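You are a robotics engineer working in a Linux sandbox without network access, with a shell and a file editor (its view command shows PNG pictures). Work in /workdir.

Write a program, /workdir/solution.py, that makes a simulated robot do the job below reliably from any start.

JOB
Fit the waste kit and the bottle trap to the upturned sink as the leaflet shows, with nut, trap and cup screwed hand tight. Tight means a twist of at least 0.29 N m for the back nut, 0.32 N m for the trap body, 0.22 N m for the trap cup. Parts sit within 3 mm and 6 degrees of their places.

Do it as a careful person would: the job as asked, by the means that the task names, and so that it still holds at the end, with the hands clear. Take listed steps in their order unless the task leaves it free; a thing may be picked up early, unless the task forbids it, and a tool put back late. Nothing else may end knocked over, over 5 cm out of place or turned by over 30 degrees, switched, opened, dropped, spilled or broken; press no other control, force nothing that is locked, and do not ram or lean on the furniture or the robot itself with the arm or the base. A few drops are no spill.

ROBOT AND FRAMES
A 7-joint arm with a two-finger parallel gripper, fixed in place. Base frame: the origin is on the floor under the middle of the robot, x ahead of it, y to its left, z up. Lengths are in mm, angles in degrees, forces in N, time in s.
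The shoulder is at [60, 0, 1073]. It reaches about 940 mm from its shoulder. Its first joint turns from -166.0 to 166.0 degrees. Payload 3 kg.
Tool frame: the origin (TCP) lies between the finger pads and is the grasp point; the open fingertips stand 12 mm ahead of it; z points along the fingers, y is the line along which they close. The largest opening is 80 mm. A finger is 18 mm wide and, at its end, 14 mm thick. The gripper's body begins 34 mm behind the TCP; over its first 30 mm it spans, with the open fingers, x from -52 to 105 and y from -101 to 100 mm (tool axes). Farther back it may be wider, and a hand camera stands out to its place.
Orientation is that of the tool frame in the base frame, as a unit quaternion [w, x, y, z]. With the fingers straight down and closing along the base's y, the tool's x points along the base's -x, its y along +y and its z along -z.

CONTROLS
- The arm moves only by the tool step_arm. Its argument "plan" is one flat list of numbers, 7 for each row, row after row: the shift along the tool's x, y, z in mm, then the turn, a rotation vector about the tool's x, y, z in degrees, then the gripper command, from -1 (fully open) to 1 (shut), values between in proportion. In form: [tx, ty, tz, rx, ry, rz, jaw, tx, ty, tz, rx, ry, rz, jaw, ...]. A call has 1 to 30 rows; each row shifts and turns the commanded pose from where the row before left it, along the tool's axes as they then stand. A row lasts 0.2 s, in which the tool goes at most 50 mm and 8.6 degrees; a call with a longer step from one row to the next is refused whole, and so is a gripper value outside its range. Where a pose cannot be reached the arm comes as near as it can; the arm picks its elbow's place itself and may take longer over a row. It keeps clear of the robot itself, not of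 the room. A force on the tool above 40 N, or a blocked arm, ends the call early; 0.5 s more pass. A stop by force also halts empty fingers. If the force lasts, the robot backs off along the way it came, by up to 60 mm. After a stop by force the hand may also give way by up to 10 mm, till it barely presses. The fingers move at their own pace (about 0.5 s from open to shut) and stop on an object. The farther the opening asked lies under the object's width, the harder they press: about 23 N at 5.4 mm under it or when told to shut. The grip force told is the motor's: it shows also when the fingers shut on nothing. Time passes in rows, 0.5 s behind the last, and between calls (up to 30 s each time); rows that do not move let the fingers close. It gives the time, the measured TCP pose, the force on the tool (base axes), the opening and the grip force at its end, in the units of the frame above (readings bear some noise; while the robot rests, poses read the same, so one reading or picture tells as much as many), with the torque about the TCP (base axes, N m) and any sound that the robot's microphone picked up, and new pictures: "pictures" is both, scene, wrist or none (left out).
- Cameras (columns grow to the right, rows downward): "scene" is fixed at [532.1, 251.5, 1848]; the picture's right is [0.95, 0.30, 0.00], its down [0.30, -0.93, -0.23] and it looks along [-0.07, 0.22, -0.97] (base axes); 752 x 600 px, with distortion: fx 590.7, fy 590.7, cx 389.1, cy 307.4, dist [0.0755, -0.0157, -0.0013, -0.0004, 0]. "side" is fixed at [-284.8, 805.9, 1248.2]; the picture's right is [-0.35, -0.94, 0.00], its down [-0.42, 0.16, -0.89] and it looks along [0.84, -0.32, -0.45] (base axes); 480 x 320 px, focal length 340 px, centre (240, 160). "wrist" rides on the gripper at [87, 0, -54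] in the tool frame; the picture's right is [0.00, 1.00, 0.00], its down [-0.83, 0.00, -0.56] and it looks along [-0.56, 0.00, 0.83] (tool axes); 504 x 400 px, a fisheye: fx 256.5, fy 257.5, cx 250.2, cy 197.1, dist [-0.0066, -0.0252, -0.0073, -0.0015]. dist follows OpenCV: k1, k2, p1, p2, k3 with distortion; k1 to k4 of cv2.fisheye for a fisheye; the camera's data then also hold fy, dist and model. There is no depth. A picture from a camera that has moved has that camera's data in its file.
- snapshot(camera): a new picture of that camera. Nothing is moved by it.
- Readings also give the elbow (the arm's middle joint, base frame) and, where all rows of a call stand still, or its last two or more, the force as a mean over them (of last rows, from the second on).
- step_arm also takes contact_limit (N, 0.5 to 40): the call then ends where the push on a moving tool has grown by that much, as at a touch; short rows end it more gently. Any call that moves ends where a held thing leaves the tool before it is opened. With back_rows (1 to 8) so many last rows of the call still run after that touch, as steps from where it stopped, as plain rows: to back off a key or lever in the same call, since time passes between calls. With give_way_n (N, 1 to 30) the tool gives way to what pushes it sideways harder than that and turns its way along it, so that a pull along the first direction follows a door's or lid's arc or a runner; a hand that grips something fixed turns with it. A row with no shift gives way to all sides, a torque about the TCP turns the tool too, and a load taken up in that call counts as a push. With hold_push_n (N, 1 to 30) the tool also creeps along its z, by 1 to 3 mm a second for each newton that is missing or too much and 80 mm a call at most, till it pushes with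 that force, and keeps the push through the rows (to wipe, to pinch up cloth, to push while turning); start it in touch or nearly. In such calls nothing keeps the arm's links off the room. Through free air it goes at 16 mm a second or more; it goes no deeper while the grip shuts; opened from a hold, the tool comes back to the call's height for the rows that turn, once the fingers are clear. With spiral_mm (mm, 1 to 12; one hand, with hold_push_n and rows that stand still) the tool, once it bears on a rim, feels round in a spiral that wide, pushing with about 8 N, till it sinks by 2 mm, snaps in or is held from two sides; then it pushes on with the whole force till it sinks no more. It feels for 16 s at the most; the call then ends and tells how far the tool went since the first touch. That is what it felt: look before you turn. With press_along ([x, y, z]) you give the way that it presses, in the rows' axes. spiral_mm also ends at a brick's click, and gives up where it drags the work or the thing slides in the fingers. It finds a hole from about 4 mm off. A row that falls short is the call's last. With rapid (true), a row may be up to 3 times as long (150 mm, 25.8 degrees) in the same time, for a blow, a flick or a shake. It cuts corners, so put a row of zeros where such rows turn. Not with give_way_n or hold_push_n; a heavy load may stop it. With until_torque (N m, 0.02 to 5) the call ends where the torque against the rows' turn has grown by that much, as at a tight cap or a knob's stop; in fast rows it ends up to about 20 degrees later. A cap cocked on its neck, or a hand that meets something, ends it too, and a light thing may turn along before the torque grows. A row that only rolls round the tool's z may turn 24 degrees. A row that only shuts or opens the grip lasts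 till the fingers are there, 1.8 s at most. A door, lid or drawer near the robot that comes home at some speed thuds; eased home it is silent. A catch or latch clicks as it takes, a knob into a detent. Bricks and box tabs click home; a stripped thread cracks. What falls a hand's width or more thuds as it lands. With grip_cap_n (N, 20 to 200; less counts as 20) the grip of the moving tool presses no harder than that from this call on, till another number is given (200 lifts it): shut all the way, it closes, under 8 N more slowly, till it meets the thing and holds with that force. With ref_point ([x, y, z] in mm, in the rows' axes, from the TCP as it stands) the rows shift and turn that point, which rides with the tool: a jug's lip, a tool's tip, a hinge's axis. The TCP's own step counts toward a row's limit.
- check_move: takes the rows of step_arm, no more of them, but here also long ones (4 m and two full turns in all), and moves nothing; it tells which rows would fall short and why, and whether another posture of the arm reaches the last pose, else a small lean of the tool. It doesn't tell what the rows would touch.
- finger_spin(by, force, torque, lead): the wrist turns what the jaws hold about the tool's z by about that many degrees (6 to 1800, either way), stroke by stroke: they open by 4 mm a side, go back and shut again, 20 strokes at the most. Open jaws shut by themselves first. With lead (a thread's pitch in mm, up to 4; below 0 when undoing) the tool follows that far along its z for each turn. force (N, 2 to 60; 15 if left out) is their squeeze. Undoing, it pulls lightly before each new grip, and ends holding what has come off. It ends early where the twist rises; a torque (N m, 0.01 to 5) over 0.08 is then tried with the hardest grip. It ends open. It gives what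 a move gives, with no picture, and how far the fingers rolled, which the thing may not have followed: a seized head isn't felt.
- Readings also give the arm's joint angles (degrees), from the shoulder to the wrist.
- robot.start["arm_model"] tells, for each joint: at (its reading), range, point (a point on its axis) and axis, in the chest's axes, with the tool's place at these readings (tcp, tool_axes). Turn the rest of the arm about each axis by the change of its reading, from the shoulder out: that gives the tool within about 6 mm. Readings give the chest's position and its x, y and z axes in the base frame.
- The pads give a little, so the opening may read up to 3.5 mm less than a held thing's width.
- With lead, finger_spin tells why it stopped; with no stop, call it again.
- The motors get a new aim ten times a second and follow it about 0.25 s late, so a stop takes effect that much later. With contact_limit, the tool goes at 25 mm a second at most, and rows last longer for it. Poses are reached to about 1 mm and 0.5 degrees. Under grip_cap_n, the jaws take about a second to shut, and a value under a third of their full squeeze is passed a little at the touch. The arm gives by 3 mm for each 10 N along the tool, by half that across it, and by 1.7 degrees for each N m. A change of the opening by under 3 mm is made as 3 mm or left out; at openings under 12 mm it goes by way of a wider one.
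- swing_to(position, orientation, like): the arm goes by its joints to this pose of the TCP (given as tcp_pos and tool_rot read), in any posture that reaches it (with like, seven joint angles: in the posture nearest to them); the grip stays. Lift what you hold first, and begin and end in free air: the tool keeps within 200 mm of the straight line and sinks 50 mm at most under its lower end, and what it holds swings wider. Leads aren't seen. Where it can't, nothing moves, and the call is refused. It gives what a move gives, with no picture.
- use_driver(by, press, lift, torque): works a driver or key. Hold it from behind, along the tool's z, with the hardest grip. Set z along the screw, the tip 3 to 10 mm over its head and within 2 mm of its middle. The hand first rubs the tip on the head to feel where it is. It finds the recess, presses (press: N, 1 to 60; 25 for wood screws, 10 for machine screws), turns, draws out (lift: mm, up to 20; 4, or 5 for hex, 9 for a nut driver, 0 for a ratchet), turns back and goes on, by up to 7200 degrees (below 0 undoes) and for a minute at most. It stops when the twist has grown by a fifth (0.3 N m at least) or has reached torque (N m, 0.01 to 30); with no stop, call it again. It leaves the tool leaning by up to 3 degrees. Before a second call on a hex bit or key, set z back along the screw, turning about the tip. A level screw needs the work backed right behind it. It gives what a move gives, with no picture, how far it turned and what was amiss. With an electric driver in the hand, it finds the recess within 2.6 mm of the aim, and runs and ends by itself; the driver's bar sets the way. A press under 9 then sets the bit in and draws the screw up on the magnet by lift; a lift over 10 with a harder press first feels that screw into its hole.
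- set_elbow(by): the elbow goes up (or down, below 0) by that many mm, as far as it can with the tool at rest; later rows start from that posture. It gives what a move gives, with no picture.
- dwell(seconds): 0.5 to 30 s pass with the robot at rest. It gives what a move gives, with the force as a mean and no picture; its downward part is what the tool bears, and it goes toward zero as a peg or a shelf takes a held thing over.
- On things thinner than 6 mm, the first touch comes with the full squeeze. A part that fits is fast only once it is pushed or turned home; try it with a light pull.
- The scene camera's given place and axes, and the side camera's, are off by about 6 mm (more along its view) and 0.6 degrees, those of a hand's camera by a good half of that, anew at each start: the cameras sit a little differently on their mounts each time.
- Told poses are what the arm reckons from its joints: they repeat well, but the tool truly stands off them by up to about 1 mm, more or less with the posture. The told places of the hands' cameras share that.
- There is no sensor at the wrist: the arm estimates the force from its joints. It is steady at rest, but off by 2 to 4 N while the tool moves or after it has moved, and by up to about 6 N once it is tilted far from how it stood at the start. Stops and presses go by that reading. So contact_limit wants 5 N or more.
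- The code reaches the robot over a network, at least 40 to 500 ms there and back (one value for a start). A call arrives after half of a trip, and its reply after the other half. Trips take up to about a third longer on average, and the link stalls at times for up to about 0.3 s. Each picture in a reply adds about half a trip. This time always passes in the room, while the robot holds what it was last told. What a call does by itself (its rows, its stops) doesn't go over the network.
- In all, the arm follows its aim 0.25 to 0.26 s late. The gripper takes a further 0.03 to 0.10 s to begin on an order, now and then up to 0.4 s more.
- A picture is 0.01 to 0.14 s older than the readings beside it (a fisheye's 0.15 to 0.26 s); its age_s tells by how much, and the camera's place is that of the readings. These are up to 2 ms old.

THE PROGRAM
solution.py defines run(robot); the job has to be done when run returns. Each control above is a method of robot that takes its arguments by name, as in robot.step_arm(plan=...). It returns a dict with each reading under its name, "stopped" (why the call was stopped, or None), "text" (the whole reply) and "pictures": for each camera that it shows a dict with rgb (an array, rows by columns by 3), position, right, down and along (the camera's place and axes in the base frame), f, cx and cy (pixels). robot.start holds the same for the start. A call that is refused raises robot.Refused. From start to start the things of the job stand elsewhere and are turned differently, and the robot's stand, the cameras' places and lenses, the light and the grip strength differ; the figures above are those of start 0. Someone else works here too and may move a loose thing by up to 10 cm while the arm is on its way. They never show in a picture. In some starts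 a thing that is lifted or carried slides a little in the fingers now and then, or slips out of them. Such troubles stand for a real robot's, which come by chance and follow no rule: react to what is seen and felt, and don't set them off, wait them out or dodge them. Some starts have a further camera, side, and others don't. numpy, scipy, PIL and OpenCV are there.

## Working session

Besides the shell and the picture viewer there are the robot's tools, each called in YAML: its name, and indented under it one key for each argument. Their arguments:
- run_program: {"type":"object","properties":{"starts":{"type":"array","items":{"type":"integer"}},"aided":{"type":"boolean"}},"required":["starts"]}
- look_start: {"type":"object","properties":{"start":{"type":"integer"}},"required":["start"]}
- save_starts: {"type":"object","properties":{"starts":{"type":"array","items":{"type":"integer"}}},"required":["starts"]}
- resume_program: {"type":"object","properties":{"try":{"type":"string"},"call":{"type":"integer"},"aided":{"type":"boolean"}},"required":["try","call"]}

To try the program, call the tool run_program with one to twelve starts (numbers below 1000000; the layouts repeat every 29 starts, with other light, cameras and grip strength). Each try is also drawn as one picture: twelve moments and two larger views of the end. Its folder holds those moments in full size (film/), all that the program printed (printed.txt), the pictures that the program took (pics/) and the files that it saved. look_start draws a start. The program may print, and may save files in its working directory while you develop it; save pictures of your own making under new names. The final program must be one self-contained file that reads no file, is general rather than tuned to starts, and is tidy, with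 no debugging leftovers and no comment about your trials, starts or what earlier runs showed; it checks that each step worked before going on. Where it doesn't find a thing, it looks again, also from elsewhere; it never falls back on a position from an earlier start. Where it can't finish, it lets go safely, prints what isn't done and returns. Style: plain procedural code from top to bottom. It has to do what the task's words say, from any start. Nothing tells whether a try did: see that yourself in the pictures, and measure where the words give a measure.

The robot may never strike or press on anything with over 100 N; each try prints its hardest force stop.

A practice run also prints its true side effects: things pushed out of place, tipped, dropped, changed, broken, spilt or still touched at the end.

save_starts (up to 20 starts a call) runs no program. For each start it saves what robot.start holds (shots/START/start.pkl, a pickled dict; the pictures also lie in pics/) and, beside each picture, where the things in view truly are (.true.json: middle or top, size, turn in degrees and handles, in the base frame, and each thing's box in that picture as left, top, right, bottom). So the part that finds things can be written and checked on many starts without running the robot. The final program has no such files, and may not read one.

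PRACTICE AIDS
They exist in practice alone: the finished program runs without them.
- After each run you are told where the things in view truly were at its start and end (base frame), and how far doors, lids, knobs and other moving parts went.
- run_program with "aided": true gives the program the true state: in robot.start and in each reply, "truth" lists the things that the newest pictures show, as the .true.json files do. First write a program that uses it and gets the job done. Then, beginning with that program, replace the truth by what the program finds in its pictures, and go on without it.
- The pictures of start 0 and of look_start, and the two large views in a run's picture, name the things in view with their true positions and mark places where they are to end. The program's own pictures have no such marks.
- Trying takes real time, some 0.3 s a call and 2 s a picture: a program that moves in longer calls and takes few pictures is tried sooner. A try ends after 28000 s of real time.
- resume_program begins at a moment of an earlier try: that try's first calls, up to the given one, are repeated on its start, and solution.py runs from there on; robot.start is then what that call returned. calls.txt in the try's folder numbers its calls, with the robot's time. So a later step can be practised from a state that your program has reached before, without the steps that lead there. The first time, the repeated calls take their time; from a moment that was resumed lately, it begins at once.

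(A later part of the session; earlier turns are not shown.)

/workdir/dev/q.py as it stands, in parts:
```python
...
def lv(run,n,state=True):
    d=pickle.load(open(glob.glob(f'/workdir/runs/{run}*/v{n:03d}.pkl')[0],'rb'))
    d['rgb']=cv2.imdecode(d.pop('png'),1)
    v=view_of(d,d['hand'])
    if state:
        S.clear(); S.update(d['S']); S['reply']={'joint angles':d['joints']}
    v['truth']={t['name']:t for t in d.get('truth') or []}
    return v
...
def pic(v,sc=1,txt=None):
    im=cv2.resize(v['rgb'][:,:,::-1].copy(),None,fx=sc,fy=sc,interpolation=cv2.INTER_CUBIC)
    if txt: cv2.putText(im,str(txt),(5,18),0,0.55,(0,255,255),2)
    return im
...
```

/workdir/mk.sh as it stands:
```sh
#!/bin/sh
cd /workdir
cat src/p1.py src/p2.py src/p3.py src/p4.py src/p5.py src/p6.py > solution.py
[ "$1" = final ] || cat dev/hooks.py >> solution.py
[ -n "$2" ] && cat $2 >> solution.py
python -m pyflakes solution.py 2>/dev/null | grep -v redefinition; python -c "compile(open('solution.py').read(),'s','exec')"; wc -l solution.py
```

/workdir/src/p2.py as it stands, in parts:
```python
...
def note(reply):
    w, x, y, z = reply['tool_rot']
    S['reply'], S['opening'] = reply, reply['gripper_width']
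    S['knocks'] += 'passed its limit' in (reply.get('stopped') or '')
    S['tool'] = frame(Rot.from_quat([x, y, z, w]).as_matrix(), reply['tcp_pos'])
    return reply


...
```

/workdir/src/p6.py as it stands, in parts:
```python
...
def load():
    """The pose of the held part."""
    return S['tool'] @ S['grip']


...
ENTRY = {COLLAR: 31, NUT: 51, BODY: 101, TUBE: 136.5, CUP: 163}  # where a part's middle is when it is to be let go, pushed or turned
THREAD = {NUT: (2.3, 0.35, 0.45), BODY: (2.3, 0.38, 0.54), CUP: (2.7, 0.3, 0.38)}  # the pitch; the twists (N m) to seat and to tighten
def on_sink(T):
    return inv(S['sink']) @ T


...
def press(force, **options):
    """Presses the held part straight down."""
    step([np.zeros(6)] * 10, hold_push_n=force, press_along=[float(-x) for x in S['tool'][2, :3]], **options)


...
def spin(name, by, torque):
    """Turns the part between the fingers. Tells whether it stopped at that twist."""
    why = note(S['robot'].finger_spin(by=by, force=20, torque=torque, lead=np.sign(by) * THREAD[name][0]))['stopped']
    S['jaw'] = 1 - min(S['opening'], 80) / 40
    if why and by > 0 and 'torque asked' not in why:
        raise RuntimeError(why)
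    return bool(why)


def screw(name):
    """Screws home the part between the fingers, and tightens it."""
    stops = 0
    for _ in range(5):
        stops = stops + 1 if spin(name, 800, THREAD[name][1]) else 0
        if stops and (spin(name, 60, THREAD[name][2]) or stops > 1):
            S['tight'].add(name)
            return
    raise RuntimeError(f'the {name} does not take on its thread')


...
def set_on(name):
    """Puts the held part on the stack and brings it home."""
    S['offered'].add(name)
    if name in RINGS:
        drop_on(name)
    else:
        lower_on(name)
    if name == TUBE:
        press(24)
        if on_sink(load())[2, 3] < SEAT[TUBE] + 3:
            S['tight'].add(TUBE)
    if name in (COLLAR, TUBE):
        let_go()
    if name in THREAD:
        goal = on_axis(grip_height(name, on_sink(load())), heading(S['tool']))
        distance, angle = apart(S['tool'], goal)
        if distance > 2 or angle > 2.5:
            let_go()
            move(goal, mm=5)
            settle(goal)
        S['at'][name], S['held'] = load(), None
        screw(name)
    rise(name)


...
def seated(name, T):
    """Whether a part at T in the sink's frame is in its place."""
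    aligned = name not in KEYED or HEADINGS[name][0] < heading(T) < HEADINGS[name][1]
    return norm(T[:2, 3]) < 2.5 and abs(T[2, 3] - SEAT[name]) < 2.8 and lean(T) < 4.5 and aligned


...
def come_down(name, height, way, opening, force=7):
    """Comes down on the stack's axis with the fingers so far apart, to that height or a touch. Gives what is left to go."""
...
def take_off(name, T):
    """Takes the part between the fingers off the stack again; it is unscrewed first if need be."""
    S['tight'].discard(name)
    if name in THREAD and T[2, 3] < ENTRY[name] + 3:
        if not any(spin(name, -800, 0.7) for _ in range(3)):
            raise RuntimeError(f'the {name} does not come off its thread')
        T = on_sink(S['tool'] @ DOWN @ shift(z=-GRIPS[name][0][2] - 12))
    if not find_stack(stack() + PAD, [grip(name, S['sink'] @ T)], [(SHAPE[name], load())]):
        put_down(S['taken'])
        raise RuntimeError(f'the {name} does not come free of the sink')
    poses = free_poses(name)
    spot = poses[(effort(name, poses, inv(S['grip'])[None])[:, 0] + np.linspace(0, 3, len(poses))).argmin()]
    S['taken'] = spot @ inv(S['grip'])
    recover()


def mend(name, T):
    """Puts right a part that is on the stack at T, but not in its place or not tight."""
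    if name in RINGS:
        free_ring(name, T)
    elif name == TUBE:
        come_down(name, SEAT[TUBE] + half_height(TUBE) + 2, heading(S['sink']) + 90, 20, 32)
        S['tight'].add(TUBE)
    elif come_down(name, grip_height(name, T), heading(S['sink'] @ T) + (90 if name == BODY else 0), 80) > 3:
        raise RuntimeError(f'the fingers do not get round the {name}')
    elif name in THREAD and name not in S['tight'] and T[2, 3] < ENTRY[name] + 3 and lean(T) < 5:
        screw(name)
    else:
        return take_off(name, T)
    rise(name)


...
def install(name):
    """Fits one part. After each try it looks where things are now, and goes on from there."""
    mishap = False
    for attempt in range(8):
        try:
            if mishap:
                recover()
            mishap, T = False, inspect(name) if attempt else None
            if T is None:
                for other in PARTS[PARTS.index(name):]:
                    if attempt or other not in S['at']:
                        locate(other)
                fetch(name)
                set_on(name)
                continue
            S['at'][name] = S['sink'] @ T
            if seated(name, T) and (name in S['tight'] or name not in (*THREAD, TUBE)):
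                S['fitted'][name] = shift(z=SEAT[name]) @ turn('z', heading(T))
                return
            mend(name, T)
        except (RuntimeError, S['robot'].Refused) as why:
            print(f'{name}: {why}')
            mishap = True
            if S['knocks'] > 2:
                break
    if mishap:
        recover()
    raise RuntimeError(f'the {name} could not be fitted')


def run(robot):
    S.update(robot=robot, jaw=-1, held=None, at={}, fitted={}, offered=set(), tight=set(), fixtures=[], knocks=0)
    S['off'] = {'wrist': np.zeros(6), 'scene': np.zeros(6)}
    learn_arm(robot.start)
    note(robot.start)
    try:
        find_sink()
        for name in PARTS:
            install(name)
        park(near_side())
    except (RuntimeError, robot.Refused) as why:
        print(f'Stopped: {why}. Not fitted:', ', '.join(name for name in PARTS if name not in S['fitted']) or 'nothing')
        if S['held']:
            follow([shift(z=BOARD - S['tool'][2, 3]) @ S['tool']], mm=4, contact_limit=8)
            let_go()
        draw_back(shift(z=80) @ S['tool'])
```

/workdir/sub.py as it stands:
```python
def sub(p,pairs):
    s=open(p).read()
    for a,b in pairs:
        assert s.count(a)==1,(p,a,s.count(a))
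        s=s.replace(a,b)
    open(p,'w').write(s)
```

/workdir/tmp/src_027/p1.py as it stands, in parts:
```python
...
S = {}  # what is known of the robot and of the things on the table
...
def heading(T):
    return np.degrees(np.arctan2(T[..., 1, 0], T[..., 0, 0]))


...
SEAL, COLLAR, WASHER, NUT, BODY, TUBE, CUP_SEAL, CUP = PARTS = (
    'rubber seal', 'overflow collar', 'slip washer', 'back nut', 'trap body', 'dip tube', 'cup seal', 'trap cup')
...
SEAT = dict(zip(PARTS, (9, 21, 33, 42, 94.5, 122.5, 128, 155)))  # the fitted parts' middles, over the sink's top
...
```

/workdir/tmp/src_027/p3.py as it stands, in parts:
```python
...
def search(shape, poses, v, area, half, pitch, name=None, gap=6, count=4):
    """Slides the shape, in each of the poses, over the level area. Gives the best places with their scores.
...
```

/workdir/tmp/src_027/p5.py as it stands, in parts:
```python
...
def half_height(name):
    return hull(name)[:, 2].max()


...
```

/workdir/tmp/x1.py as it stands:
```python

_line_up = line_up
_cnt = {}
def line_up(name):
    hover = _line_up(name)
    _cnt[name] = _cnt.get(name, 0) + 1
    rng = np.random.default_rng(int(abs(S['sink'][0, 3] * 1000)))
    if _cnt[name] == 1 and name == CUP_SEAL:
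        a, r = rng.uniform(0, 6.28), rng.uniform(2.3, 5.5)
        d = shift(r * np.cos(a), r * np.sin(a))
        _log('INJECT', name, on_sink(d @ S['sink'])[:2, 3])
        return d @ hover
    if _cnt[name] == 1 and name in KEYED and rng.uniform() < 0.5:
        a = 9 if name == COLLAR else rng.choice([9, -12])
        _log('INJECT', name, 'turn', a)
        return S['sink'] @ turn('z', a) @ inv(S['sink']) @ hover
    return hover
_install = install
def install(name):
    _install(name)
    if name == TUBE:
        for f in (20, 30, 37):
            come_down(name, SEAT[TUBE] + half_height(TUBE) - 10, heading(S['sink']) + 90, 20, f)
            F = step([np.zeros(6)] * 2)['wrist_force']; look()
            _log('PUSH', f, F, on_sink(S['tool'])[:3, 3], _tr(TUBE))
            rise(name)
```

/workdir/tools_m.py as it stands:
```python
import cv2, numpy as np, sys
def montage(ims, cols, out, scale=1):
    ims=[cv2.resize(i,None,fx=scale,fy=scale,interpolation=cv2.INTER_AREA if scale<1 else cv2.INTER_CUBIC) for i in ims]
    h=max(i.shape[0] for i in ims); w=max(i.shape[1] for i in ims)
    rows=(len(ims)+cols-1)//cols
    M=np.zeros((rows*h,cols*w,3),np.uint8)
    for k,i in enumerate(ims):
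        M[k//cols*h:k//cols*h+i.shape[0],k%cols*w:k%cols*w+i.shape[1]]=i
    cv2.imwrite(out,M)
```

```bash
cd /workdir && grep -n -B14 -A30 "does not come free" runs/028_start128/log.txt | cut -c1-200 | head -70; echo; sed -n 14,110p runs/028_start129/log.txt | cut -c1-190
```

```text
124-   990 c376   spin ('trap body', 800, 0.38) True ['fingers rolled: 254.0'] [ -0.5  -0.2 139. ] w67.0 j[ 30.   0.  21. 131.  -1.  49. -81.] v93
125-  1001 c377   spin ('trap body', 60, 0.54) True ['fingers rolled: 1.0'] [ -0.4  -0.2 139. ] w67.0 j[ 30.   0.  21. 131.  -0.  49. -78.] v93
126-  1002 c378   rise [ -0.6  -0.3 168.3] v93
127-  1019 c387    find_stack s0.8 [387.2 400.2 851.9] h-44.8 l0.0 TRUE [390.0, 398.0, 835.0] y-45.0 t0 v96
128-  1019 c387   inspect trap body q0.64 [ 0.2 -0.1 95.1] h9.6 l0.3 TRUE [400.0, 391.0, 946.0] y-36.0 t0 v96
129-  1032 c394     creep left 0.0  v96
130-  1032 c394    come_down ('trap body', np.float64(140.55658322803333), np.float64(54.759927700392716), 80) left 0.0 [  0.6   0.1 140.2] h-80.5 l179.7 v96
131-  1093 c395    spin ('trap body', -800, 0.7) False ['fingers rolled: -800.0'] [ -0.1  -0.4 145.6] w67.5 j[ 26.  -0.  25. 131.   1.  49. -85.] v96
132-  1144 c396    spin ('trap body', -800, 0.7) True ['fingers rolled: -511.0'] [  0.2  -0.6 149.5] w67.2 j[ 25.  -1.  25. 131.   2.  49. -10.] v96
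133-  1147 c399    check_grip s0.57 w53.0 [-1.   1.6 49.2] h-2.3 l178.2 err [  3.4 -25.   -1.5] y132.0 t3 v97
134-  1147 c399    find_stack s0.23 [387.2 400.2 851.9] h-44.8 l0.0 TRUE [386.0, 405.0, 859.0] y-44.0 t3 v97
135-  1153 c403     creep left 8.2 part [ -3.1   1.7 102.4] h-73.4 l2.6 v97
136-  1155 c405     let_go [  0.5  -0.6 152.6] F[-0.1, -0.2, 1.6] v97
137-  1156 c406    put_down [ 387.   398.7 1054.3] h-120.5 l178.1 v97
138:  1156 c406   !! mend trap body: RuntimeError the trap body does not come free of the sink q 0.57 w 63.8 v97
139-  1158 c407   recover  v97
140-  1172 c415    find_stack s0.73 [386.3 401.3 851.9] h-43.4 l0.0 TRUE [389.0, 399.0, 835.0] y-44.0 t0 v100
141-  1172 c415   inspect trap body q0.63 [  0.1   0.1 101.7] h176.0 l0.2 TRUE [376.0, 413.0, 953.0] y132.0 t0 v100
142-  1189 c421     creep left 0.0  v100
143-  1189 c421    come_down ('trap body', np.float64(147.20891721072724), np.float64(222.64636058281397), 80) left 0.0 [ -0.1   0.8 147.2] h-94.2 l179.8 v100
144-  1238 c422    spin ('trap body', 800, 0.38) False ['fingers rolled: 800.0'] [  0.9   0.1 142.4] w68.3 j[ 25.  -0.  26. 131.   0.  48.  88.] v100
145-  1270 c423    spin ('trap body', 800, 0.38) True ['fingers rolled: 270.0'] [ -0.2   0.  141.8] w68.1 j[ 25.   0.  26. 131.   0.  48. -56.] v100
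146-  1281 c424    spin ('trap body', 60, 0.54) True ['fingers rolled: 1.0'] [  0.   -0.  141.7] w67.7 j[ 25.   0.  26. 131.   0.  48. -48.] v100
147-  1282 c425    rise [  0.2  -0.4 168.6] v100
148-  1282 c425   mend trap body v100
149-  1300 c435    find_stack s0.69 [386.1 401.4 851.9] h-43.6 l0.0 TRUE [389.0, 399.0, 835.0] y-44.0 t0 v103
150-  1300 c435   inspect trap body q0.63 [-0.1  0.2 95.1] h177.6 l0.3 TRUE [375.0, 413.0, 946.0] y134.0 t0 v103
151-  1314 c442     creep left 0.0  v103
152-  1314 c442    come_down ('trap body', np.float64(140.55208253095645), np.float64(224.07074151195903), 80) left 0.0 [  0.5  -0.  140.6] h-91.9 l179.7 v103
153-  1376 c443    spin ('trap body', -800, 0.7) False ['fingers rolled: -800.0'] [ -0.1  -0.1 145.4] w67.5 j[ 24.   0.  27. 130.   0.  50. -74.] v103
154-  1409 c444       STOP it has come off its thread and is still held [ 386.1  401.4 1004.5] F [-1.1, 0.0, 0.4]
155-  1409 c444    spin ('trap body', -800, 0.7) True ['fingers rolled: -470.0'] [ -0.1  -0.  152.6] w52.5 j[  25.   -1.   26.  130.   -0.   51. -183.] v103
156-  1412 c447    check_grip s0.50 w52.5 [-0.2 -0.6 46.3] h0.4 l179.4 err [-2.3 23.4 -0.5] y-47.0 t0 v104
157-  1412 c447    find_stack s0.95 [385.7 401.5 851.9] h-43.2 l0.0 TRUE [388.0, 399.0, 835.0] y-44.0 t0 v104
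158-  1427 c453      creep left 5.7 part [-402.7 -135.8  -56.7] h-1.4 l0.2 v104
159-  1428 c455      let_go [-402.1 -135.9   -9.7] F[0.1, -0.5, 1.7] v104
160-  1430 c456     put_down [  0.2 577.4 892.5] h-44.2 l179.3 v104
161-  1430 c456    recover  v104
162-  1430 c456   mend trap body v104
163-  1449 c463    find_stack s0.84 [385.7 401.7 851.9] h-43.5 l0.0 TRUE [388.0, 399.0, 835.0] y-44.0 t0 v107
164-  1449 c463   inspect trap body q0.56 None TRUE [-13.0, 569.0, 795.0] y-146.0 t0 v107
165-  1462 c468   locate trap body q0.73 [ -0.  578.7 795.7] h-145.7 l0.0 err [0.3 1.  0.7] y-146.0 t0 v109
166-  1482 c474   locate dip tube q0.92 [748.5 142.3 789.4] h-44.8 l0.0 err [-0.5  0.3  0.4] y-17.0 t0 v111
167-  1494 c478   locate cup seal q0.81 [509.5 154.7 761.8] h-44.8 l0.0 err [-0.5 -0.3 -0.2] y-45.0 t0 v113
168-  1503 c482   locate trap cup q0.74 [641.   96.9 777.5] h-44.8 l0.0 err [ 0.  -0.1  0.5] y150.0 t0 v115

   182 c67    find_stack s0.74 [494.7 509.9 852. ] h-45.1 l0.0 TRUE [497.0, 507.0, 835.0] y-45.0 t0 v24
   185 c69    check_grip s0.71 w6.8 [ -0.2 -26.8   7.3] h-75.2 l179.7 err [ 0.5  1.  -1. ] y17.0 t0 v25
   191 c74    let_go [ -6.7 -24.9  81.6] F[-1.0, 2.5, 1.7] v25
   192 c75    rise [ -6.5 -25.2  96.8] v25
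   210 c82     find_stack s0.78 [495.2 509.6 852. ] h-45.2 l0.0 TRUE [497.0, 507.0, 835.0] y-45.0 t0 v28
   210 c82    inspect rubber seal q0.74 [0.5 0.4 8.9] h-0.0 l0.5 TRUE [496.0, 509.0, 861.0] y17.0 t0 v28
   210 c82   install === rubber seal DONE cpu 29 v28
   210 c82    plan overflow collar tilt0 lean0 m15 room3.5 z6 v28
   219 c85    !! take overflow collar: RuntimeError the overflow collar is no longer where it was q 0.74 w 72.5 v29
   221 c86    recover  v29
   237 c92     find_stack s0.82 [495.3 509.5 851.9] h-45.2 l0.0 TRUE [497.0, 507.0, 835.0] y-45.0 t0 v32
   237 c92    inspect overflow collar q0.74 None TRUE [166.0, 705.0, 762.0] y176.0 t0 v32
   276 c104   locate overflow collar q0.7 [183.6 704.7 761.4] h175.7 l0.0 err [ 0.3  1.  -0.6] y176.0 t0 v37
   287 c108   locate slip washer q0.84 [325.  693.4 761.4] h-44.7 l0.0 err [ 0.   0.4 -0.6] y-45.0 t0 v39
   298 c112   locate back nut q0.7 [163.5 600.5 759.1] h-44.7 l0.0 err [0.5 0.5 0.1] y-127.0 t0 v41
   314 c117   locate trap body q0.75 [735.6 394.3 781.2] h65.0 l86.1 err [-0.1 -0.  -0.6] y65.0 t86 v43
   338 c123   locate dip tube q0.91 [856.9 276.  789.3] h-44.7 l0.0 err [-0.1  1.   0.3] y170.0 t0 v45
   349 c127   locate cup seal q0.8 [615.6 262.1 761.8] h-44.7 l0.0 err [ 0.6  0.1 -0.2] y-45.0 t0 v47
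   359 c131   locate trap cup q0.75 [768.1 169.7 777.1] h-44.7 l0.0 err [0.1 0.7 0.1] y57.0 t0 v49
   359 c131   plan overflow collar tilt0 lean0 m25 room3.4 z6 v49
   378 c137    creep left 0.0  v50
   385 c143    check_grip s0.78 w60.5 [-1.4  0.2  5.5] h-0.4 l179.0 err [ 1.   0.8 -0.3] y177.0 t0 v51
   397 c147   check_grip s0.79 w60.5 [-1.3 -0.1  5.7] h-0.8 l178.9 err [-1.   1.7 -1.3] y-45.0 t1 v52
   397 c147   find_stack s0.65 [495.  509.7 851.9] h-45.2 l0.0 TRUE [497.0, 507.0, 835.0] y-45.0 t0 v52
   400 c149   check_grip s0.74 w60.5 [-1.7 -0.4  5.7] h-0.8 l178.8 err [-1.1  1.9 -1.2] y-45.0 t1 v53
   400 c149   INJECT overflow collar turn 9
   409 c154   creep left 0.0 part [-0.4 -0.1 32.5] h8.8 l0.2 v53
   410 c155   let_go [ 1.2 -0.5 36.7] F[-0.5, 0.9, 1.2] v53
   412 c156   rise [ 1.2 -0.5 98. ] v53
   431 c164    find_stack s0.78 [495.2 509.5 851.9] h-45.0 l0.0 TRUE [497.0, 507.0, 835.0] y-45.0 t0 v56
   431 c164   inspect overflow collar q0.73 [-0.  -0.  28.3] h8.1 l5.6 TRUE [509.0, 498.0, 882.0] y-37.0 t5 v56
   448 c170     creep left 0.0  v56
   448 c170    come_down ('overflow collar', 37, np.float64(-36.98597880055203), 80) left 0.0 [-0.7  0.2 37. ] h8.3 l179.6 v56
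   452 c173    check_grip s0.69 w60.5 [-1.   0.   9.1] h0.5 l174.5 err [-1.9  1.2 -0.9] y-37.0 t5 v57
   452 c173    find_stack s0.7 [495.3 509.9 851.9] h-45.0 l0.0 TRUE [498.0, 507.0, 835.0] y-45.0 t0 v57
   466 c178      creep left 5.2 part [-400.3  -91.9  -90.7] h0.4 l0.2 v57
   468 c180      let_go [-398.8  -92.7  -81.1] F[0.9, 1.4, -0.3] v57
   470 c181     put_down [150.8 725.  821. ] h-44.1 l174.7 v57
   470 c181    recover  v57
   470 c181   mend overflow collar v57
   492 c189    find_stack s0.82 [495.5 509.7 851.8] h-45.1 l0.0 TRUE [498.0, 507.0, 835.0] y-45.0 t0 v60
   492 c189   inspect overflow collar q0.69 None TRUE [161.0, 714.0, 762.0] y-45.0 t0 v60
   504 c193   locate overflow collar q0.72 [147.9 727.3 761.6] h-44.5 l0.0 err [-0.7  1.1 -0.4] y-45.0 t0 v62
   516 c197   locate slip washer q0.81 [325.1 693.4 761.2] h-44.7 l0.0 err [ 0.1  0.4 -0.8] y-45.0 t0 v64
   526 c201   locate back nut q0.78 [163.4 600.4 758.8] h-44.7 l0.0 err [ 0.4  0.4 -0.2] y-127.0 t0 v66
   545 c207   locate trap body q0.73 [735.9 394.3 781.4] h64.9 l86.7 err [ 0.3 -0.1  0.6] y65.0 t86 v68
   560 c212   locate dip tube q0.94 [856.6 275.9 789.5] h-44.7 l0.0 err [-0.4  0.9  0.5] y170.0 t0 v70
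   572 c217   locate cup seal q0.82 [615.4 262.  761.7] h-44.7 l0.0 err [ 0.4 -0.  -0.3] y-45.0 t0 v72
   582 c221   locate trap cup q0.75 [767.8 169.8 777.5] h-44.7 l0.0 err [-0.2  0.8  0.5] y57.0 t0 v74
   582 c221   plan overflow collar tilt0 lean0 m41 room3.6 z6 v74
   603 c228    creep left 0.0  v75
   610 c234    check_grip s0.73 w60.5 [ 0.2 -0.1  6. ] h-0.0 l179.2 err [-1.5  1.9 -1. ] y-44.0 t0 v76
   618 c236   check_grip s0.71 w60.5 [ 0.3 -0.2  6.2] h0.1 l179.6 err [-0.9  1.8 -0.9] y-45.0 t1 v77
   618 c236   find_stack s0.7 [495.5 509.9 851.8] h-45.1 l0.0 TRUE [498.0, 507.0, 835.0] y-45.0 t0 v77
   621 c238   check_grip s0.71 w60.5 [ 0.1 -0.2  6. ] h0.2 l179.5 err [-0.9  1.6 -0.6] y-45.0 t1 v78
   627 c241   creep left 0.0 part [-0.1 -0.2 30.9] h0.3 l0.1 v78
   628 c242   let_go [-0.4 -0.4 37.2] F[0.4, 2.6, 0.8] v78
   630 c243   rise [ 0.1 -0.8 96.6] v78
   645 c250    find_stack s0.81 [495.4 509.9 851.8] h-45.2 l0.0 TRUE [498.0, 507.0, 835.0] y-45.0 t0 v81
   645 c250   inspect overflow collar q0.72 [ 1.3  0.4 20.6] h0.6 l2.2 TRUE [509.0, 496.0, 873.0] y-45.0 t0 v81
   645 c250  install === overflow collar DONE cpu 72 v81
   645 c250   plan slip washer tilt0 lean0 m32 room4.0 z7 v81
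   669 c257    creep left 0.0  v82
   676 c263    check_grip s0.84 w6.8 [-0.7 26.6  5.7] h89.8 l179.3 err [-0.9 -0.4 -0.5] y-45.0 t0 v83
   687 c266   check_grip s0.74 w6.8 [-1.1 26.3  5.7] h89.8 l179.3 err [ 0.1  1.2 -0.7] y-166.0 t1 v84
   687 c266   find_stack s0.62 [495.2 510.5 851.8] h-45.5 l0.0 TRUE [498.0, 507.0, 835.0] y-45.0 t0 v84
   690 c268   check_grip s0.84 w6.8 [-1.2 26.5  5.8] h89.8 l179.4 err [-0.8  1.9 -0.7] y-166.0 t1 v85
   695 c273   let_go [14.3 22.7 81.3] F[0.4, 2.1, 0.7] v85
   697 c274   rise [14.3 22.4 97. ] v85
   716 c282    find_stack s0.8 [495.6 509.7 851.7] h-45.1 l0.0 TRUE [498.0, 507.0, 835.0] y-45.0 t0 v88
   716 c282   inspect slip washer q0.75 [ 0.1  0.3 32.6] h-0.0 l0.4 TRUE [496.0, 509.0, 885.0] y-166.0 t0 v88
   716 c282  install === slip washer DONE cpu 75 v88
   716 c282   plan back nut tilt0 lean0 m52 room1.9 z7 v88
   728 c287    creep left 0.0  v89
   735 c293    check_grip s0.66 w60.8 [0.2 0.1 7.4] h-30.1 l180.0 err [-0.4  0.4  0.5] y-127.0 t0 v90
   742 c295   check_grip s0.65 w60.8 [-0.  -0.2  7.5] h-30.1 l179.7 err [0.  0.6 0.3] y-128.0 t0 v91
   742 c295   find_stack s0.69 [495.2 510.4 851.7] h-45.2 l0.0 TRUE [498.0, 507.0, 835.0] y-45.0 t0 v91
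   745 c297   check_grip s0.68 w60.8 [-0.1  0.1  7.5] h-30.0 l179.8 err [-0.6  0.4 -0.4] y-127.0 t0 v92
   754 c303   creep left 6.4 part [-0.7  0.3 51.4] h0.2 l0.1 v92
   805 c304   spin ('back nut', 800, 0.35) False ['fingers rolled: 800.0'] [ 0.1 -1.  53.4] w76.6 j[47. 32.  3. 99. -2. 49. 26.] v92
   862 c305   spin ('back nut', 800, 0.35) True ['fingers rolled: 643.0'] [ 0.3 -1.4 49.6] w76.6 j[ 33.  33.  19.  99. -14.  49. -40.] v92
   869 c306   spin ('back nut', 60, 0.45) False ['fingers rolled: 60.0'] [ 2.4  1.4 49.9] w76.0 j[40. 33. 11. 99. -8. 49. 16.] v92
   881 c307   spin ('back nut', 800, 0.35) True ['fingers rolled: 1.0'] [ 2.2  1.7 49.7] w75.6 j[40. 32. 11. 99. -8. 48. 17.] v92
   897 c308      STOP the grip shut on nothing [499.2 510.4 899.6] F [1.6, -0.2, 1.0]
   897 c308   !! spin back nut: RuntimeError the grip shut on nothing q 0.69 w 0.0 v92
   900 c310   recover  v92
   915 c317    find_stack s0.2 [495.2 510.4 851.7] h-45.2 l0.0 TRUE [463.0, 501.0, 835.0] y-47.0 t0 v95
   958 c332    calibrate True [460.6 504.  852. ] h-47.5 l0.0 [-2.6  0.5 -0.   0.1 -0.5 -0.2] v100
   976 c338    find_stack s0.73 [460.4 504.1 852.1] h-47.6 l0.0 TRUE [463.0, 501.0, 835.0] y-47.0 t0 v103
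   976 c338   inspect back nut q0.64 [ 0.1  0.  41.7] h-0.0 l0.5 TRUE [460.0, 503.0, 894.0] y-140.0 t0 v103
   985 c341     creep left 0.0  v103
   985 c341    come_down ('back nut', np.float64(48.68111916687394), np.float64(-47.60380674633492), 80) left 0.0 [-0.  -0.4 48.8] h0.1 l179.9 v103
   996 c342    spin ('back nut', 800, 0.35) True ['fingers rolled: 0.0'] [-0.4 -1.1 48.6] w77.5 j[ 45.  28.   7. 106.  -5.  46. -77.] v103
  1008 c343    spin ('back nut', 60, 0.45) True ['fingers rolled: 1.0'] [-0.2 -1.7 48.5] w77.5 j[ 44.  28.   8. 106.  -5.  46. -76.] v103
  1010 c344    rise [-0.8 -1.1 97.1] v103
  1010 c344   mend back nut v103
  1024 c350    find_stack s0.74 [459.7 503.3 852.1] h-47.5 l0.0 TRUE [462.0, 500.0, 835.0] y-47.0 t0 v106
```

```bash
cd /workdir && ls runs/028_start129/film runs/028_start129/pics | head -30; sed -n 300,312p runs/028_start129/calls.txt; python - <<'EOF'
exec(open('dev/q.py').read())
ims=[]
for run,n in (('028_start122',32),('028_start122',33),('028_start122',36),('028_start129',92),('028_start129',93),('028_start129',96)):
    v=lv(run,n); ims.append(pic(v,1,f'{run} v{n}')[:400,:504])
cv2.imwrite('tmp/m.png',np.vstack([np.hstack(ims[:3]),np.hstack(ims[3:])]))
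EOF
```

```text
runs/028_start129/film:
00_0s.png
01_56s.png
02_101s.png
03_175s.png
04_261s.png
05_402s.png
06_564s.png
07_805s.png
08_975s.png
09_1240s.png
10_1471s.png
11_1765s.png

runs/028_start129/pics:
000_scene.json
000_scene.png
000_side.json
000_side.png
000_wrist.json
000_wrist.png
004_scene.json
004_scene.png
009_wrist.json
009_wrist.png
012_wrist.json
012_wrist.png
017_wrist.json
017_wrist.png
021_wrist.json
300 750.0 s step_arm
301 752.6 s step_arm
302 753.9 s step_arm
303 804.9 s finger_spin
304 861.5 s finger_spin
305 869.3 s finger_spin
306 881.1 s finger_spin
307 897.0 s finger_spin
308 898.3 s step_arm
309 899.9 s step_arm
310 901.7 s step_arm
311 902.7 s step_arm
312 907.1 s step_arm
```

View /workdir/tmp/m.png

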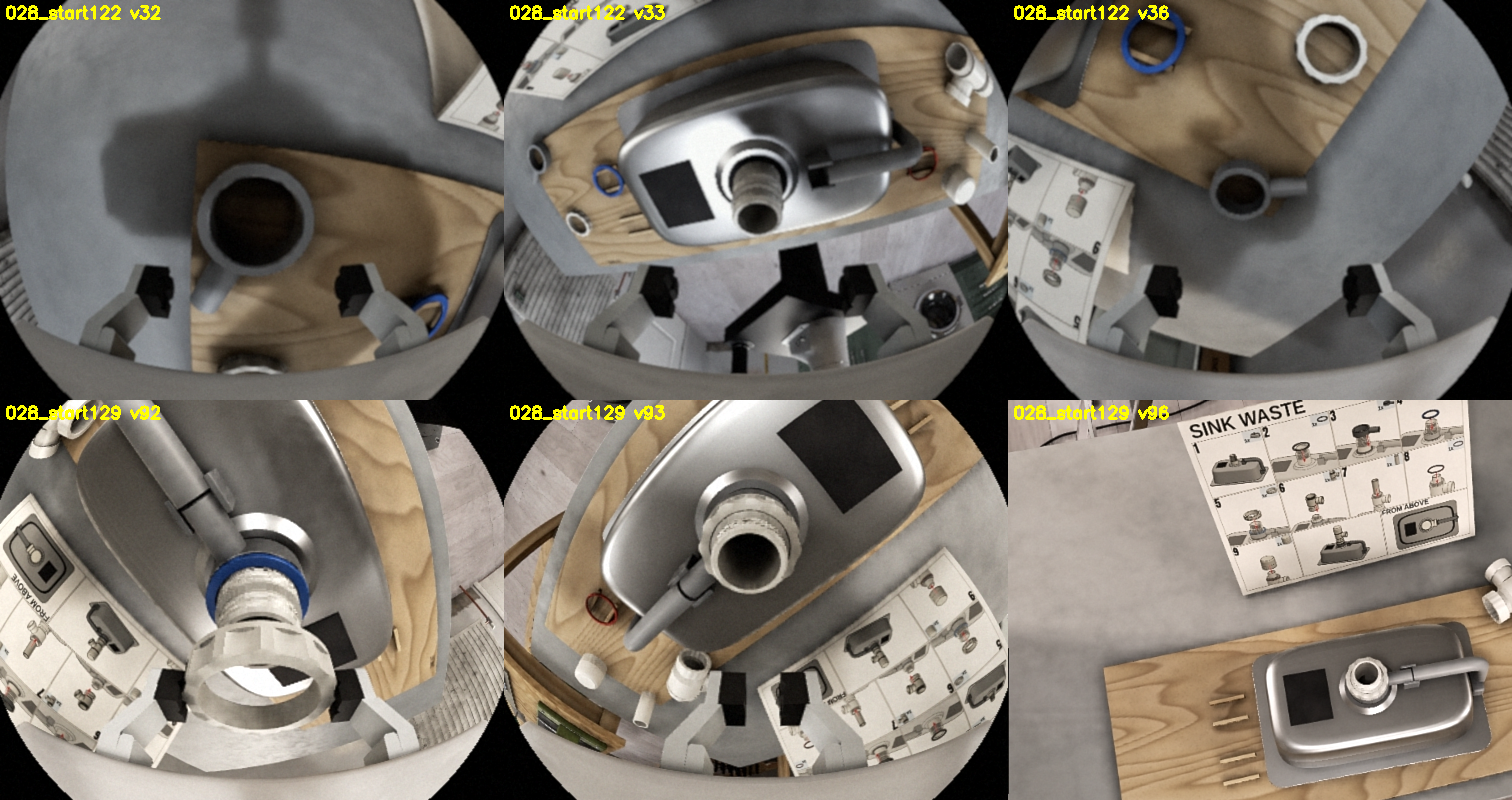

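```bash
cd /workdir && python - <<'EOF'
import glob,re,collections
for part in ('back nut','trap body','trap cup'):
    print(part)
    for f in sorted(glob.glob('runs/02[2-8]*/log.txt')):
        L=[l for l in open(f) if f"spin ('{part}'" in l]
        out=[]
        for l in L:
            m=re.search(r"spin \('[a-z ]+', (?:np.float64\()?(-?[\d.]+)\)?, ([\d.]+)\) (\w+) \['fingers rolled: (-?[\d.]+)'\] \[([^\]]*)\]",l)
            if m:
                p=[float(x) for x in m.group(5).split()]
                out.append(f"{float(m.group(1)):.0f}@{m.group(2)}{m.group(3)[0]}{float(m.group(4)):.0f}({p[0]:.0f},{p[1]:.0f})")
        if out: print('  ',f[5:17].split('/')[0],' '.join(out[:7]))
EOF
```

```text
back nut
   022_start109 800@0.35F800(1,-0) 800@0.35T640(2,-1) 60@0.45T1(1,-1)
   022_start110 800@0.35F800(0,0) 800@0.35T601(0,-1) 60@0.45T1(0,-0)
   022_start111 800@0.35F800(1,0) 800@0.35T643(0,-1) 60@0.45T1(0,-1)
   022_start113 800@0.35F800(0,0) 800@0.35T602(1,-0) 60@0.45T1(-0,-0)
   022_start115 800@0.35F800(0,0) 800@0.35T641(0,0) 60@0.45T1(0,-0)
   022_start116 800@0.35F800(1,1) 800@0.35T633(1,0) 60@0.45T0(0,-0)
   022_start120 800@0.35F800(1,0) 800@0.35T592(0,0) 60@0.45T0(0,-0)
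   022_start95 800@0.35F800(1,-1) 800@0.35T634(1,-1) 60@0.45T1(1,-1)
   022_start98 800@0.35F800(0,-0) 800@0.35T601(1,-0) 60@0.45T1(1,-0)
   022_start99 800@0.35F800(-0,0) 800@0.35T700(-0,0) 60@0.45T14(0,0)
   025_start115 800@0.35F800(0,-1) 800@0.35F800(2,-0) 800@0.35T31(1,-1) 60@0.45T1(2,-1)
   025_start116 800@0.35F800(2,-2) 800@0.35F800(3,-2) 800@0.35T21(3,-2) 60@0.45T1(3,-2)
   025_start120 800@0.35F800(-1,2) 800@0.35T644(-1,1) 60@0.45T1(-1,2)
   025_start121 800@0.35F800(-0,0) 800@0.35T650(-1,1) 60@0.45T1(-1,1)
   027_start125 800@0.35F800(-0,1) 800@0.35T634(-2,1) 60@0.45T1(-2,1)
   027_start127 800@0.35F800(1,-1) 800@0.35T601(1,-1) 60@0.45T16(1,-1)
   028_start122 800@0.35F800(0,-2) 800@0.35T601(1,-1) 60@0.45T17(1,-1)
   028_start123 800@0.35F800(0,-1) 800@0.35T601(0,-1) 60@0.45T0(0,-1)
   028_start126 800@0.35F800(1,1) 800@0.35T612(2,0) 60@0.45T1(1,-0)
   028_start127 800@0.35F800(0,0) 800@0.35T601(0,-0) 60@0.45T1(1,-0)
   028_start128 800@0.35F800(0,-2) 800@0.35T633(1,-2) 60@0.45T30(1,-2)
   028_start129 800@0.35F800(0,-1) 800@0.35T643(0,-1) 60@0.45F60(2,1) 800@0.35T1(2,2) 800@0.35T0(-0,-1) 60@0.45T1(-0,-2)
trap body
   022_start109 800@0.38F800(0,-0) 800@0.38T280(0,-1) 60@0.5T1(0,-0)
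   022_start110 800@0.38F800(0,-0) 800@0.38T264(0,-0) 60@0.5T21(0,-0)
   022_start111 800@0.38F800(-0,-1) 800@0.38T294(0,-2) 60@0.5T1(0,-2)
   022_start113 800@0.38F800(-0,-1) 800@0.38T276(-0,-1) 60@0.5T1(-0,-1)
   022_start120 800@0.38F800(0,-0) 800@0.38T255(0,0) 60@0.5T1(0,0)
   022_start95 800@0.38F800(2,-1) 800@0.38T291(1,-1) 60@0.5T1(1,-1)
   022_start98 800@0.38F800(-0,-1) 800@0.38T260(1,-1) 60@0.5T1(1,-1)
   022_start99 800@0.38F800(0,-0) 800@0.38T270(-1,0) 60@0.5T1(-0,0)
   025_start115 800@0.38F800(-0,0) 800@0.38T280(-0,1) 60@0.5T1(0,0)
   025_start116 800@0.38F800(0,-2) 800@0.38T269(-0,-3) 60@0.5T1(0,-3)
   025_start120 800@0.38F800(-1,-1) 800@0.38T270(-0,-1) 60@0.5T1(-0,-1) -800@0.7F-800(-0,0) -800@0.7T-310(1,1)
   025_start121 800@0.38F800(-1,-1) 800@0.38T269(-1,-2) 60@0.5T15(-1,-1) -800@0.7F-800(-0,-0) -800@0.7T-320(-0,0) 800@0.38F800(0,-0) 800@0.38T254(0,-0)
   027_start125 800@0.38F800(0,0) 800@0.38T274(-0,0) 60@0.54T1(-0,0) -800@0.7F-800(-0,-1) -800@0.7T-774(1,-2) 800@0.38F800(-1,-0) 800@0.38T291(-1,-0)
   027_start127 800@0.38F800(0,-1) 800@0.38T269(-0,-1) 60@0.54T17(-0,-1) 9@0.63F9(-0,0) 10@0.63F10(0,0) 10@0.63F10(-0,-0) 10@0.63F10(-1,-0)
   028_start122 800@0.38F800(1,0) 800@0.38T264(1,-0) 60@0.54T0(0,-0) -800@0.7F-800(-0,-1) -800@0.7T-500(-1,-1) 800@0.38F800(-0,-0) 800@0.38T269(0,-1)
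   028_start123 800@0.38F800(-1,0) 800@0.38T255(-0,0) 60@0.54T1(-0,0) -800@0.7F-800(-0,0) -800@0.7T-320(0,0) 800@0.38F800(-0,0) 800@0.38T270(-0,-0)
   028_start126 800@0.38F800(1,-0) 800@0.38T260(1,-0) 60@0.54T17(1,-0) -800@0.7F-800(0,-0) -800@0.7T-520(-0,1) 800@0.38F800(0,-0) 800@0.38T270(0,0)
   028_start127 800@0.38F800(1,-1) 800@0.38T275(0,-0) 60@0.54T17(0,-0) -800@0.7F-800(-0,-0) -800@0.7T-530(0,-1) 800@0.38F800(0,-0) 800@0.38T260(0,-1)
   028_start128 800@0.38F800(-0,-1) 800@0.38T254(-0,-0) 60@0.54T1(-0,-0) -800@0.7F-800(-0,-0) -800@0.7T-511(0,-1) 800@0.38F800(1,0) 800@0.38T270(-0,0)
   028_start129 800@0.38F800(-0,-2) 800@0.38T280(0,-1) 60@0.54T18(-0,-1) -800@0.7F-800(-1,-1) -800@0.7T-320(-0,-1) 800@0.38F800(0,0) 800@0.38T270(0,0)
trap cup
   022_start109 800@0.3F800(1,0) 800@0.3T264(0,-0) 60@0.38T1(0,0)
   022_start110 800@0.3F800(0,-1) 800@0.3T325(1,-1) 60@0.38T1(0,-1)
   022_start111 800@0.3F800(-0,-0) 800@0.3T264(0,-0) 60@0.38T1(0,-0)
   022_start113 800@0.3F800(0,-1) 800@0.3T254(0,-1) 60@0.38T1(1,-1)
   022_start120 800@0.3F800(1,0) 800@0.3T289(1,0) 60@0.38T1(1,-0)
   022_start95 800@0.3F800(1,-1) 800@0.3T264(1,-1) 60@0.38T1(1,-1)
   022_start98 800@0.3F800(0,0) 800@0.3T264(0,0) 60@0.38T1(1,-0)
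   022_start99 800@0.3F800(0,0) 800@0.3T254(-0,0) 60@0.38T2(-0,0)
   025_start115 800@0.3F800(0,-0) 800@0.3T264(0,-0) 60@0.38T1(1,-0)
   025_start116 800@0.3F800(-0,-0) 800@0.3T351(-1,-0) 60@0.38T1(-1,-0)
```

```bash
cd /workdir && sed -n 108,116p runs/028_start122/calls.txt; cat > solution.py <<'EOF'
import numpy as np
from scipy.spatial.transform import Rotation as Rot
def run(robot):
    r = robot.start
    print(r['tcp_pos'], r['gripper_width'], r['joint angles'])
    for k in range(6):
        w,x,y,z = r['tool_rot']; R = Rot.from_quat([x,y,z,w]).as_matrix()
        d = R.T @ [0,0,6.25*(k>0)]
        r = robot.step_arm(plan=[*map(float,d),0,0,0,1], pictures='wrist')
        print(r['tcp_pos'], r['gripper_width'], r['wrist_force'], r['stopped'], [(t['centre'],t['yaw'],t['tilt']) for t in r['truth'] if 'collar' in t['name']])
EOF
```

```text
108 270.0 s step_arm
109 271.2 s step_arm
110 273.7 s step_arm
111 274.6 s step_arm
112 276.4 s step_arm
113 277.9 s step_arm
114 279.6 s step_arm
115 280.9 s step_arm
116 282.0 s step_arm
```

resume_program:
  try: "028_start122"
  call: 112
  aided: true

```text
start 122: the program ran to its end; ended at 283 s after 6 calls; force stops 0; side effects: ws collar is still touched; picture: runs/029_start122/film.png
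truly, at the start (base frame, mm): rubber seal middle [219.0, 587.0, 762.0], turned -45.0 degrees; overflow collar middle [222.0, 817.0, 762.0], turned -158.0 degrees; slip washer middle [290.0, 658.0, 762.0], turned -45.0 degrees; dip tube middle [692.0, 160.0, 789.0], turned -57.0 degrees; cup seal middle [580.0, 226.0, 762.0], turned -45.0 degrees; back nut middle [147.0, 710.0, 759.0], turned 45.0 degrees; trap body middle [748.0, 268.0, 780.0], turned -164.0 degrees; trap cup middle [605.0, 127.0, 777.0], turned 52.0 degrees; upturned sink middle [462.0, 471.0, 835.0], turned -45.0 degrees
truly, at the end (base frame, mm): rubber seal middle [461.0, 473.0, 861.0], turned 11.0 degrees; overflow collar middle [222.0, 817.0, 787.0], turned -161.0 degrees; slip washer middle [290.0, 658.0, 762.0], turned -45.0 degrees; dip tube middle [692.0, 160.0, 789.0], turned -57.0 degrees; cup seal middle [580.0, 226.0, 762.0], turned -45.0 degrees; back nut middle [147.0, 710.0, 759.0], turned 45.0 degrees; trap body middle [748.0, 268.0, 780.0], turned -164.0 degrees; trap cup middle [605.0, 127.0, 777.0], turned 52.0 degrees; sink leaflet middle [608.0, 738.0, 873.0], turned -38.0 degrees; sink kit board middle [438.0, 453.0, 750.0], turned -45.0 degrees; upturned sink middle [462.0, 471.0, 835.0], turned -45.0 degrees
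[238.0, 822.2, 768.5] 59.7 [68.9, 75.9, 20.0, 48.7, -41.9, 41.5, -132.7]
[238.0, 822.2, 768.5] 59.7 [0.3, 1.2, 0.7] None [([222.0, 817.0, 762.0], -158.0, 0)]
[237.9, 822.3, 775.1] 60.4 [-1.0, 1.0, -0.5] None [([222.0, 817.0, 767.0], -159.0, 3)]
[237.9, 822.1, 781.5] 59.3 [-3.0, -0.5, -1.3] None [([222.0, 817.0, 768.0], -161.0, 0)]
[237.8, 821.9, 787.2] 59.3 [-2.1, -0.8, -1.6] None [([222.0, 817.0, 774.0], -161.0, 0)]
[238.1, 821.9, 793.2] 59.3 [-2.3, 0.0, -0.2] None [([222.0, 817.0, 780.0], -161.0, 0)]
[238.0, 822.0, 799.6] 59.3 [0.3, 0.3, 0.9] None [([222.0, 817.0, 786.0], -161.0, 0)]
```

```bash
cd /workdir && cat > tmp/e3.py <<'EOF'
import sys; sys.path.insert(0,'/workdir')
from sub import sub
sub('src/p6.py', [
('''    """Turns the part between the fingers. Tells whether it stopped at that twist."""
    why = note(S['robot'].finger_spin(by=by, force=20, torque=torque, lead=np.sign(by) * THREAD[name][0]))['stopped']
    S['jaw'] = 1 - min(S['opening'], 80) / 40
    if why and by > 0 and 'torque asked' not in why:
        raise RuntimeError(why)
    return bool(why)
''', '''    """Turns the part between the fingers. Tells whether it stopped at that twist or, undoing, whether it has come off."""
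    why = note(S['robot'].finger_spin(by=by, force=20, torque=torque, lead=np.sign(by) * THREAD[name][0]))['stopped'] or ''
    S['jaw'] = 1 - min(S['opening'], 80) / 40
    if why and by > 0 and 'torque asked' not in why:
        raise RuntimeError(why)
    return ('torque asked' if by > 0 else 'come off') in why
'''),
('''    """Screws home the part between the fingers, and tightens it."""
    stops = 0
    for _ in range(5):
        stops = stops + 1 if spin(name, 800, THREAD[name][1]) else 0
        if stops and (spin(name, 60, THREAD[name][2]) or stops > 1):
            S['tight'].add(name)
            return
    raise RuntimeError(f'the {name} does not take on its thread')
''', '''    """Screws home the part between the fingers, and tightens it by a short turn: slipping fingers would drag the sink."""
    if not any(spin(name, 800, THREAD[name][1]) for _ in range(4)):
        raise RuntimeError(f'the {name} does not take on its thread')
    S['stops'][name] += 1
    S['stops'][name] += spin(name, 35, THREAD[name][2])


def tight(name):
    """A screwed part counts as tight once it has stood two twists."""
    return name not in THREAD or S['stops'][name] > 1
'''),
('''        press(24)
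        if on_sink(load())[2, 3] < SEAT[TUBE] + 3:
            S['tight'].add(TUBE)
''', '''        press(20)
'''),
('''    S['tight'].discard(name)
    if name in THREAD and T[2, 3] < ENTRY[name] + 3:
        if not any(spin(name, -800, 0.7) for _ in range(3)):
''', '''    S['stops'][name] = 0
    if name in THREAD and T[2, 3] < ENTRY[name] + 3:
        if not any(spin(name, -800, 0.7) for _ in range(4)):
'''),
('''    elif name == TUBE:
        come_down(name, SEAT[TUBE] + half_height(TUBE) + 2, heading(S['sink']) + 90, 20, 32)
        S['tight'].add(TUBE)
''', '''    elif name == TUBE:
        come_down(name, SEAT[TUBE] + half_height(TUBE), heading(S['sink']) + 90, 20, 25)
'''),
("elif name in THREAD and name not in S['tight'] and T[2, 3]", "elif not tight(name) and T[2, 3]"),
("if seated(name, T) and (name in S['tight'] or name not in (*THREAD, TUBE)):", "if seated(name, T) and tight(name):"),
("offered=set(), tight=set(), fixtures=[], knocks=0)", "offered=set(), stops=dict.fromkeys(PARTS, 0), fixtures=[], knocks=0)"),
])
EOF
python tmp/e3.py
python - <<'EOF'
s=open('/workdir/tmp/x1.py').read()
s=s[:s.index('_install = install')]
s=s.replace("rng.uniform() < 0.5","rng.uniform() < 0.0")
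open('/workdir/tmp/x1.py','w').write(s)
EOF
./mk.sh dev tmp/x1.py
```

```text
1433 solution.py
```

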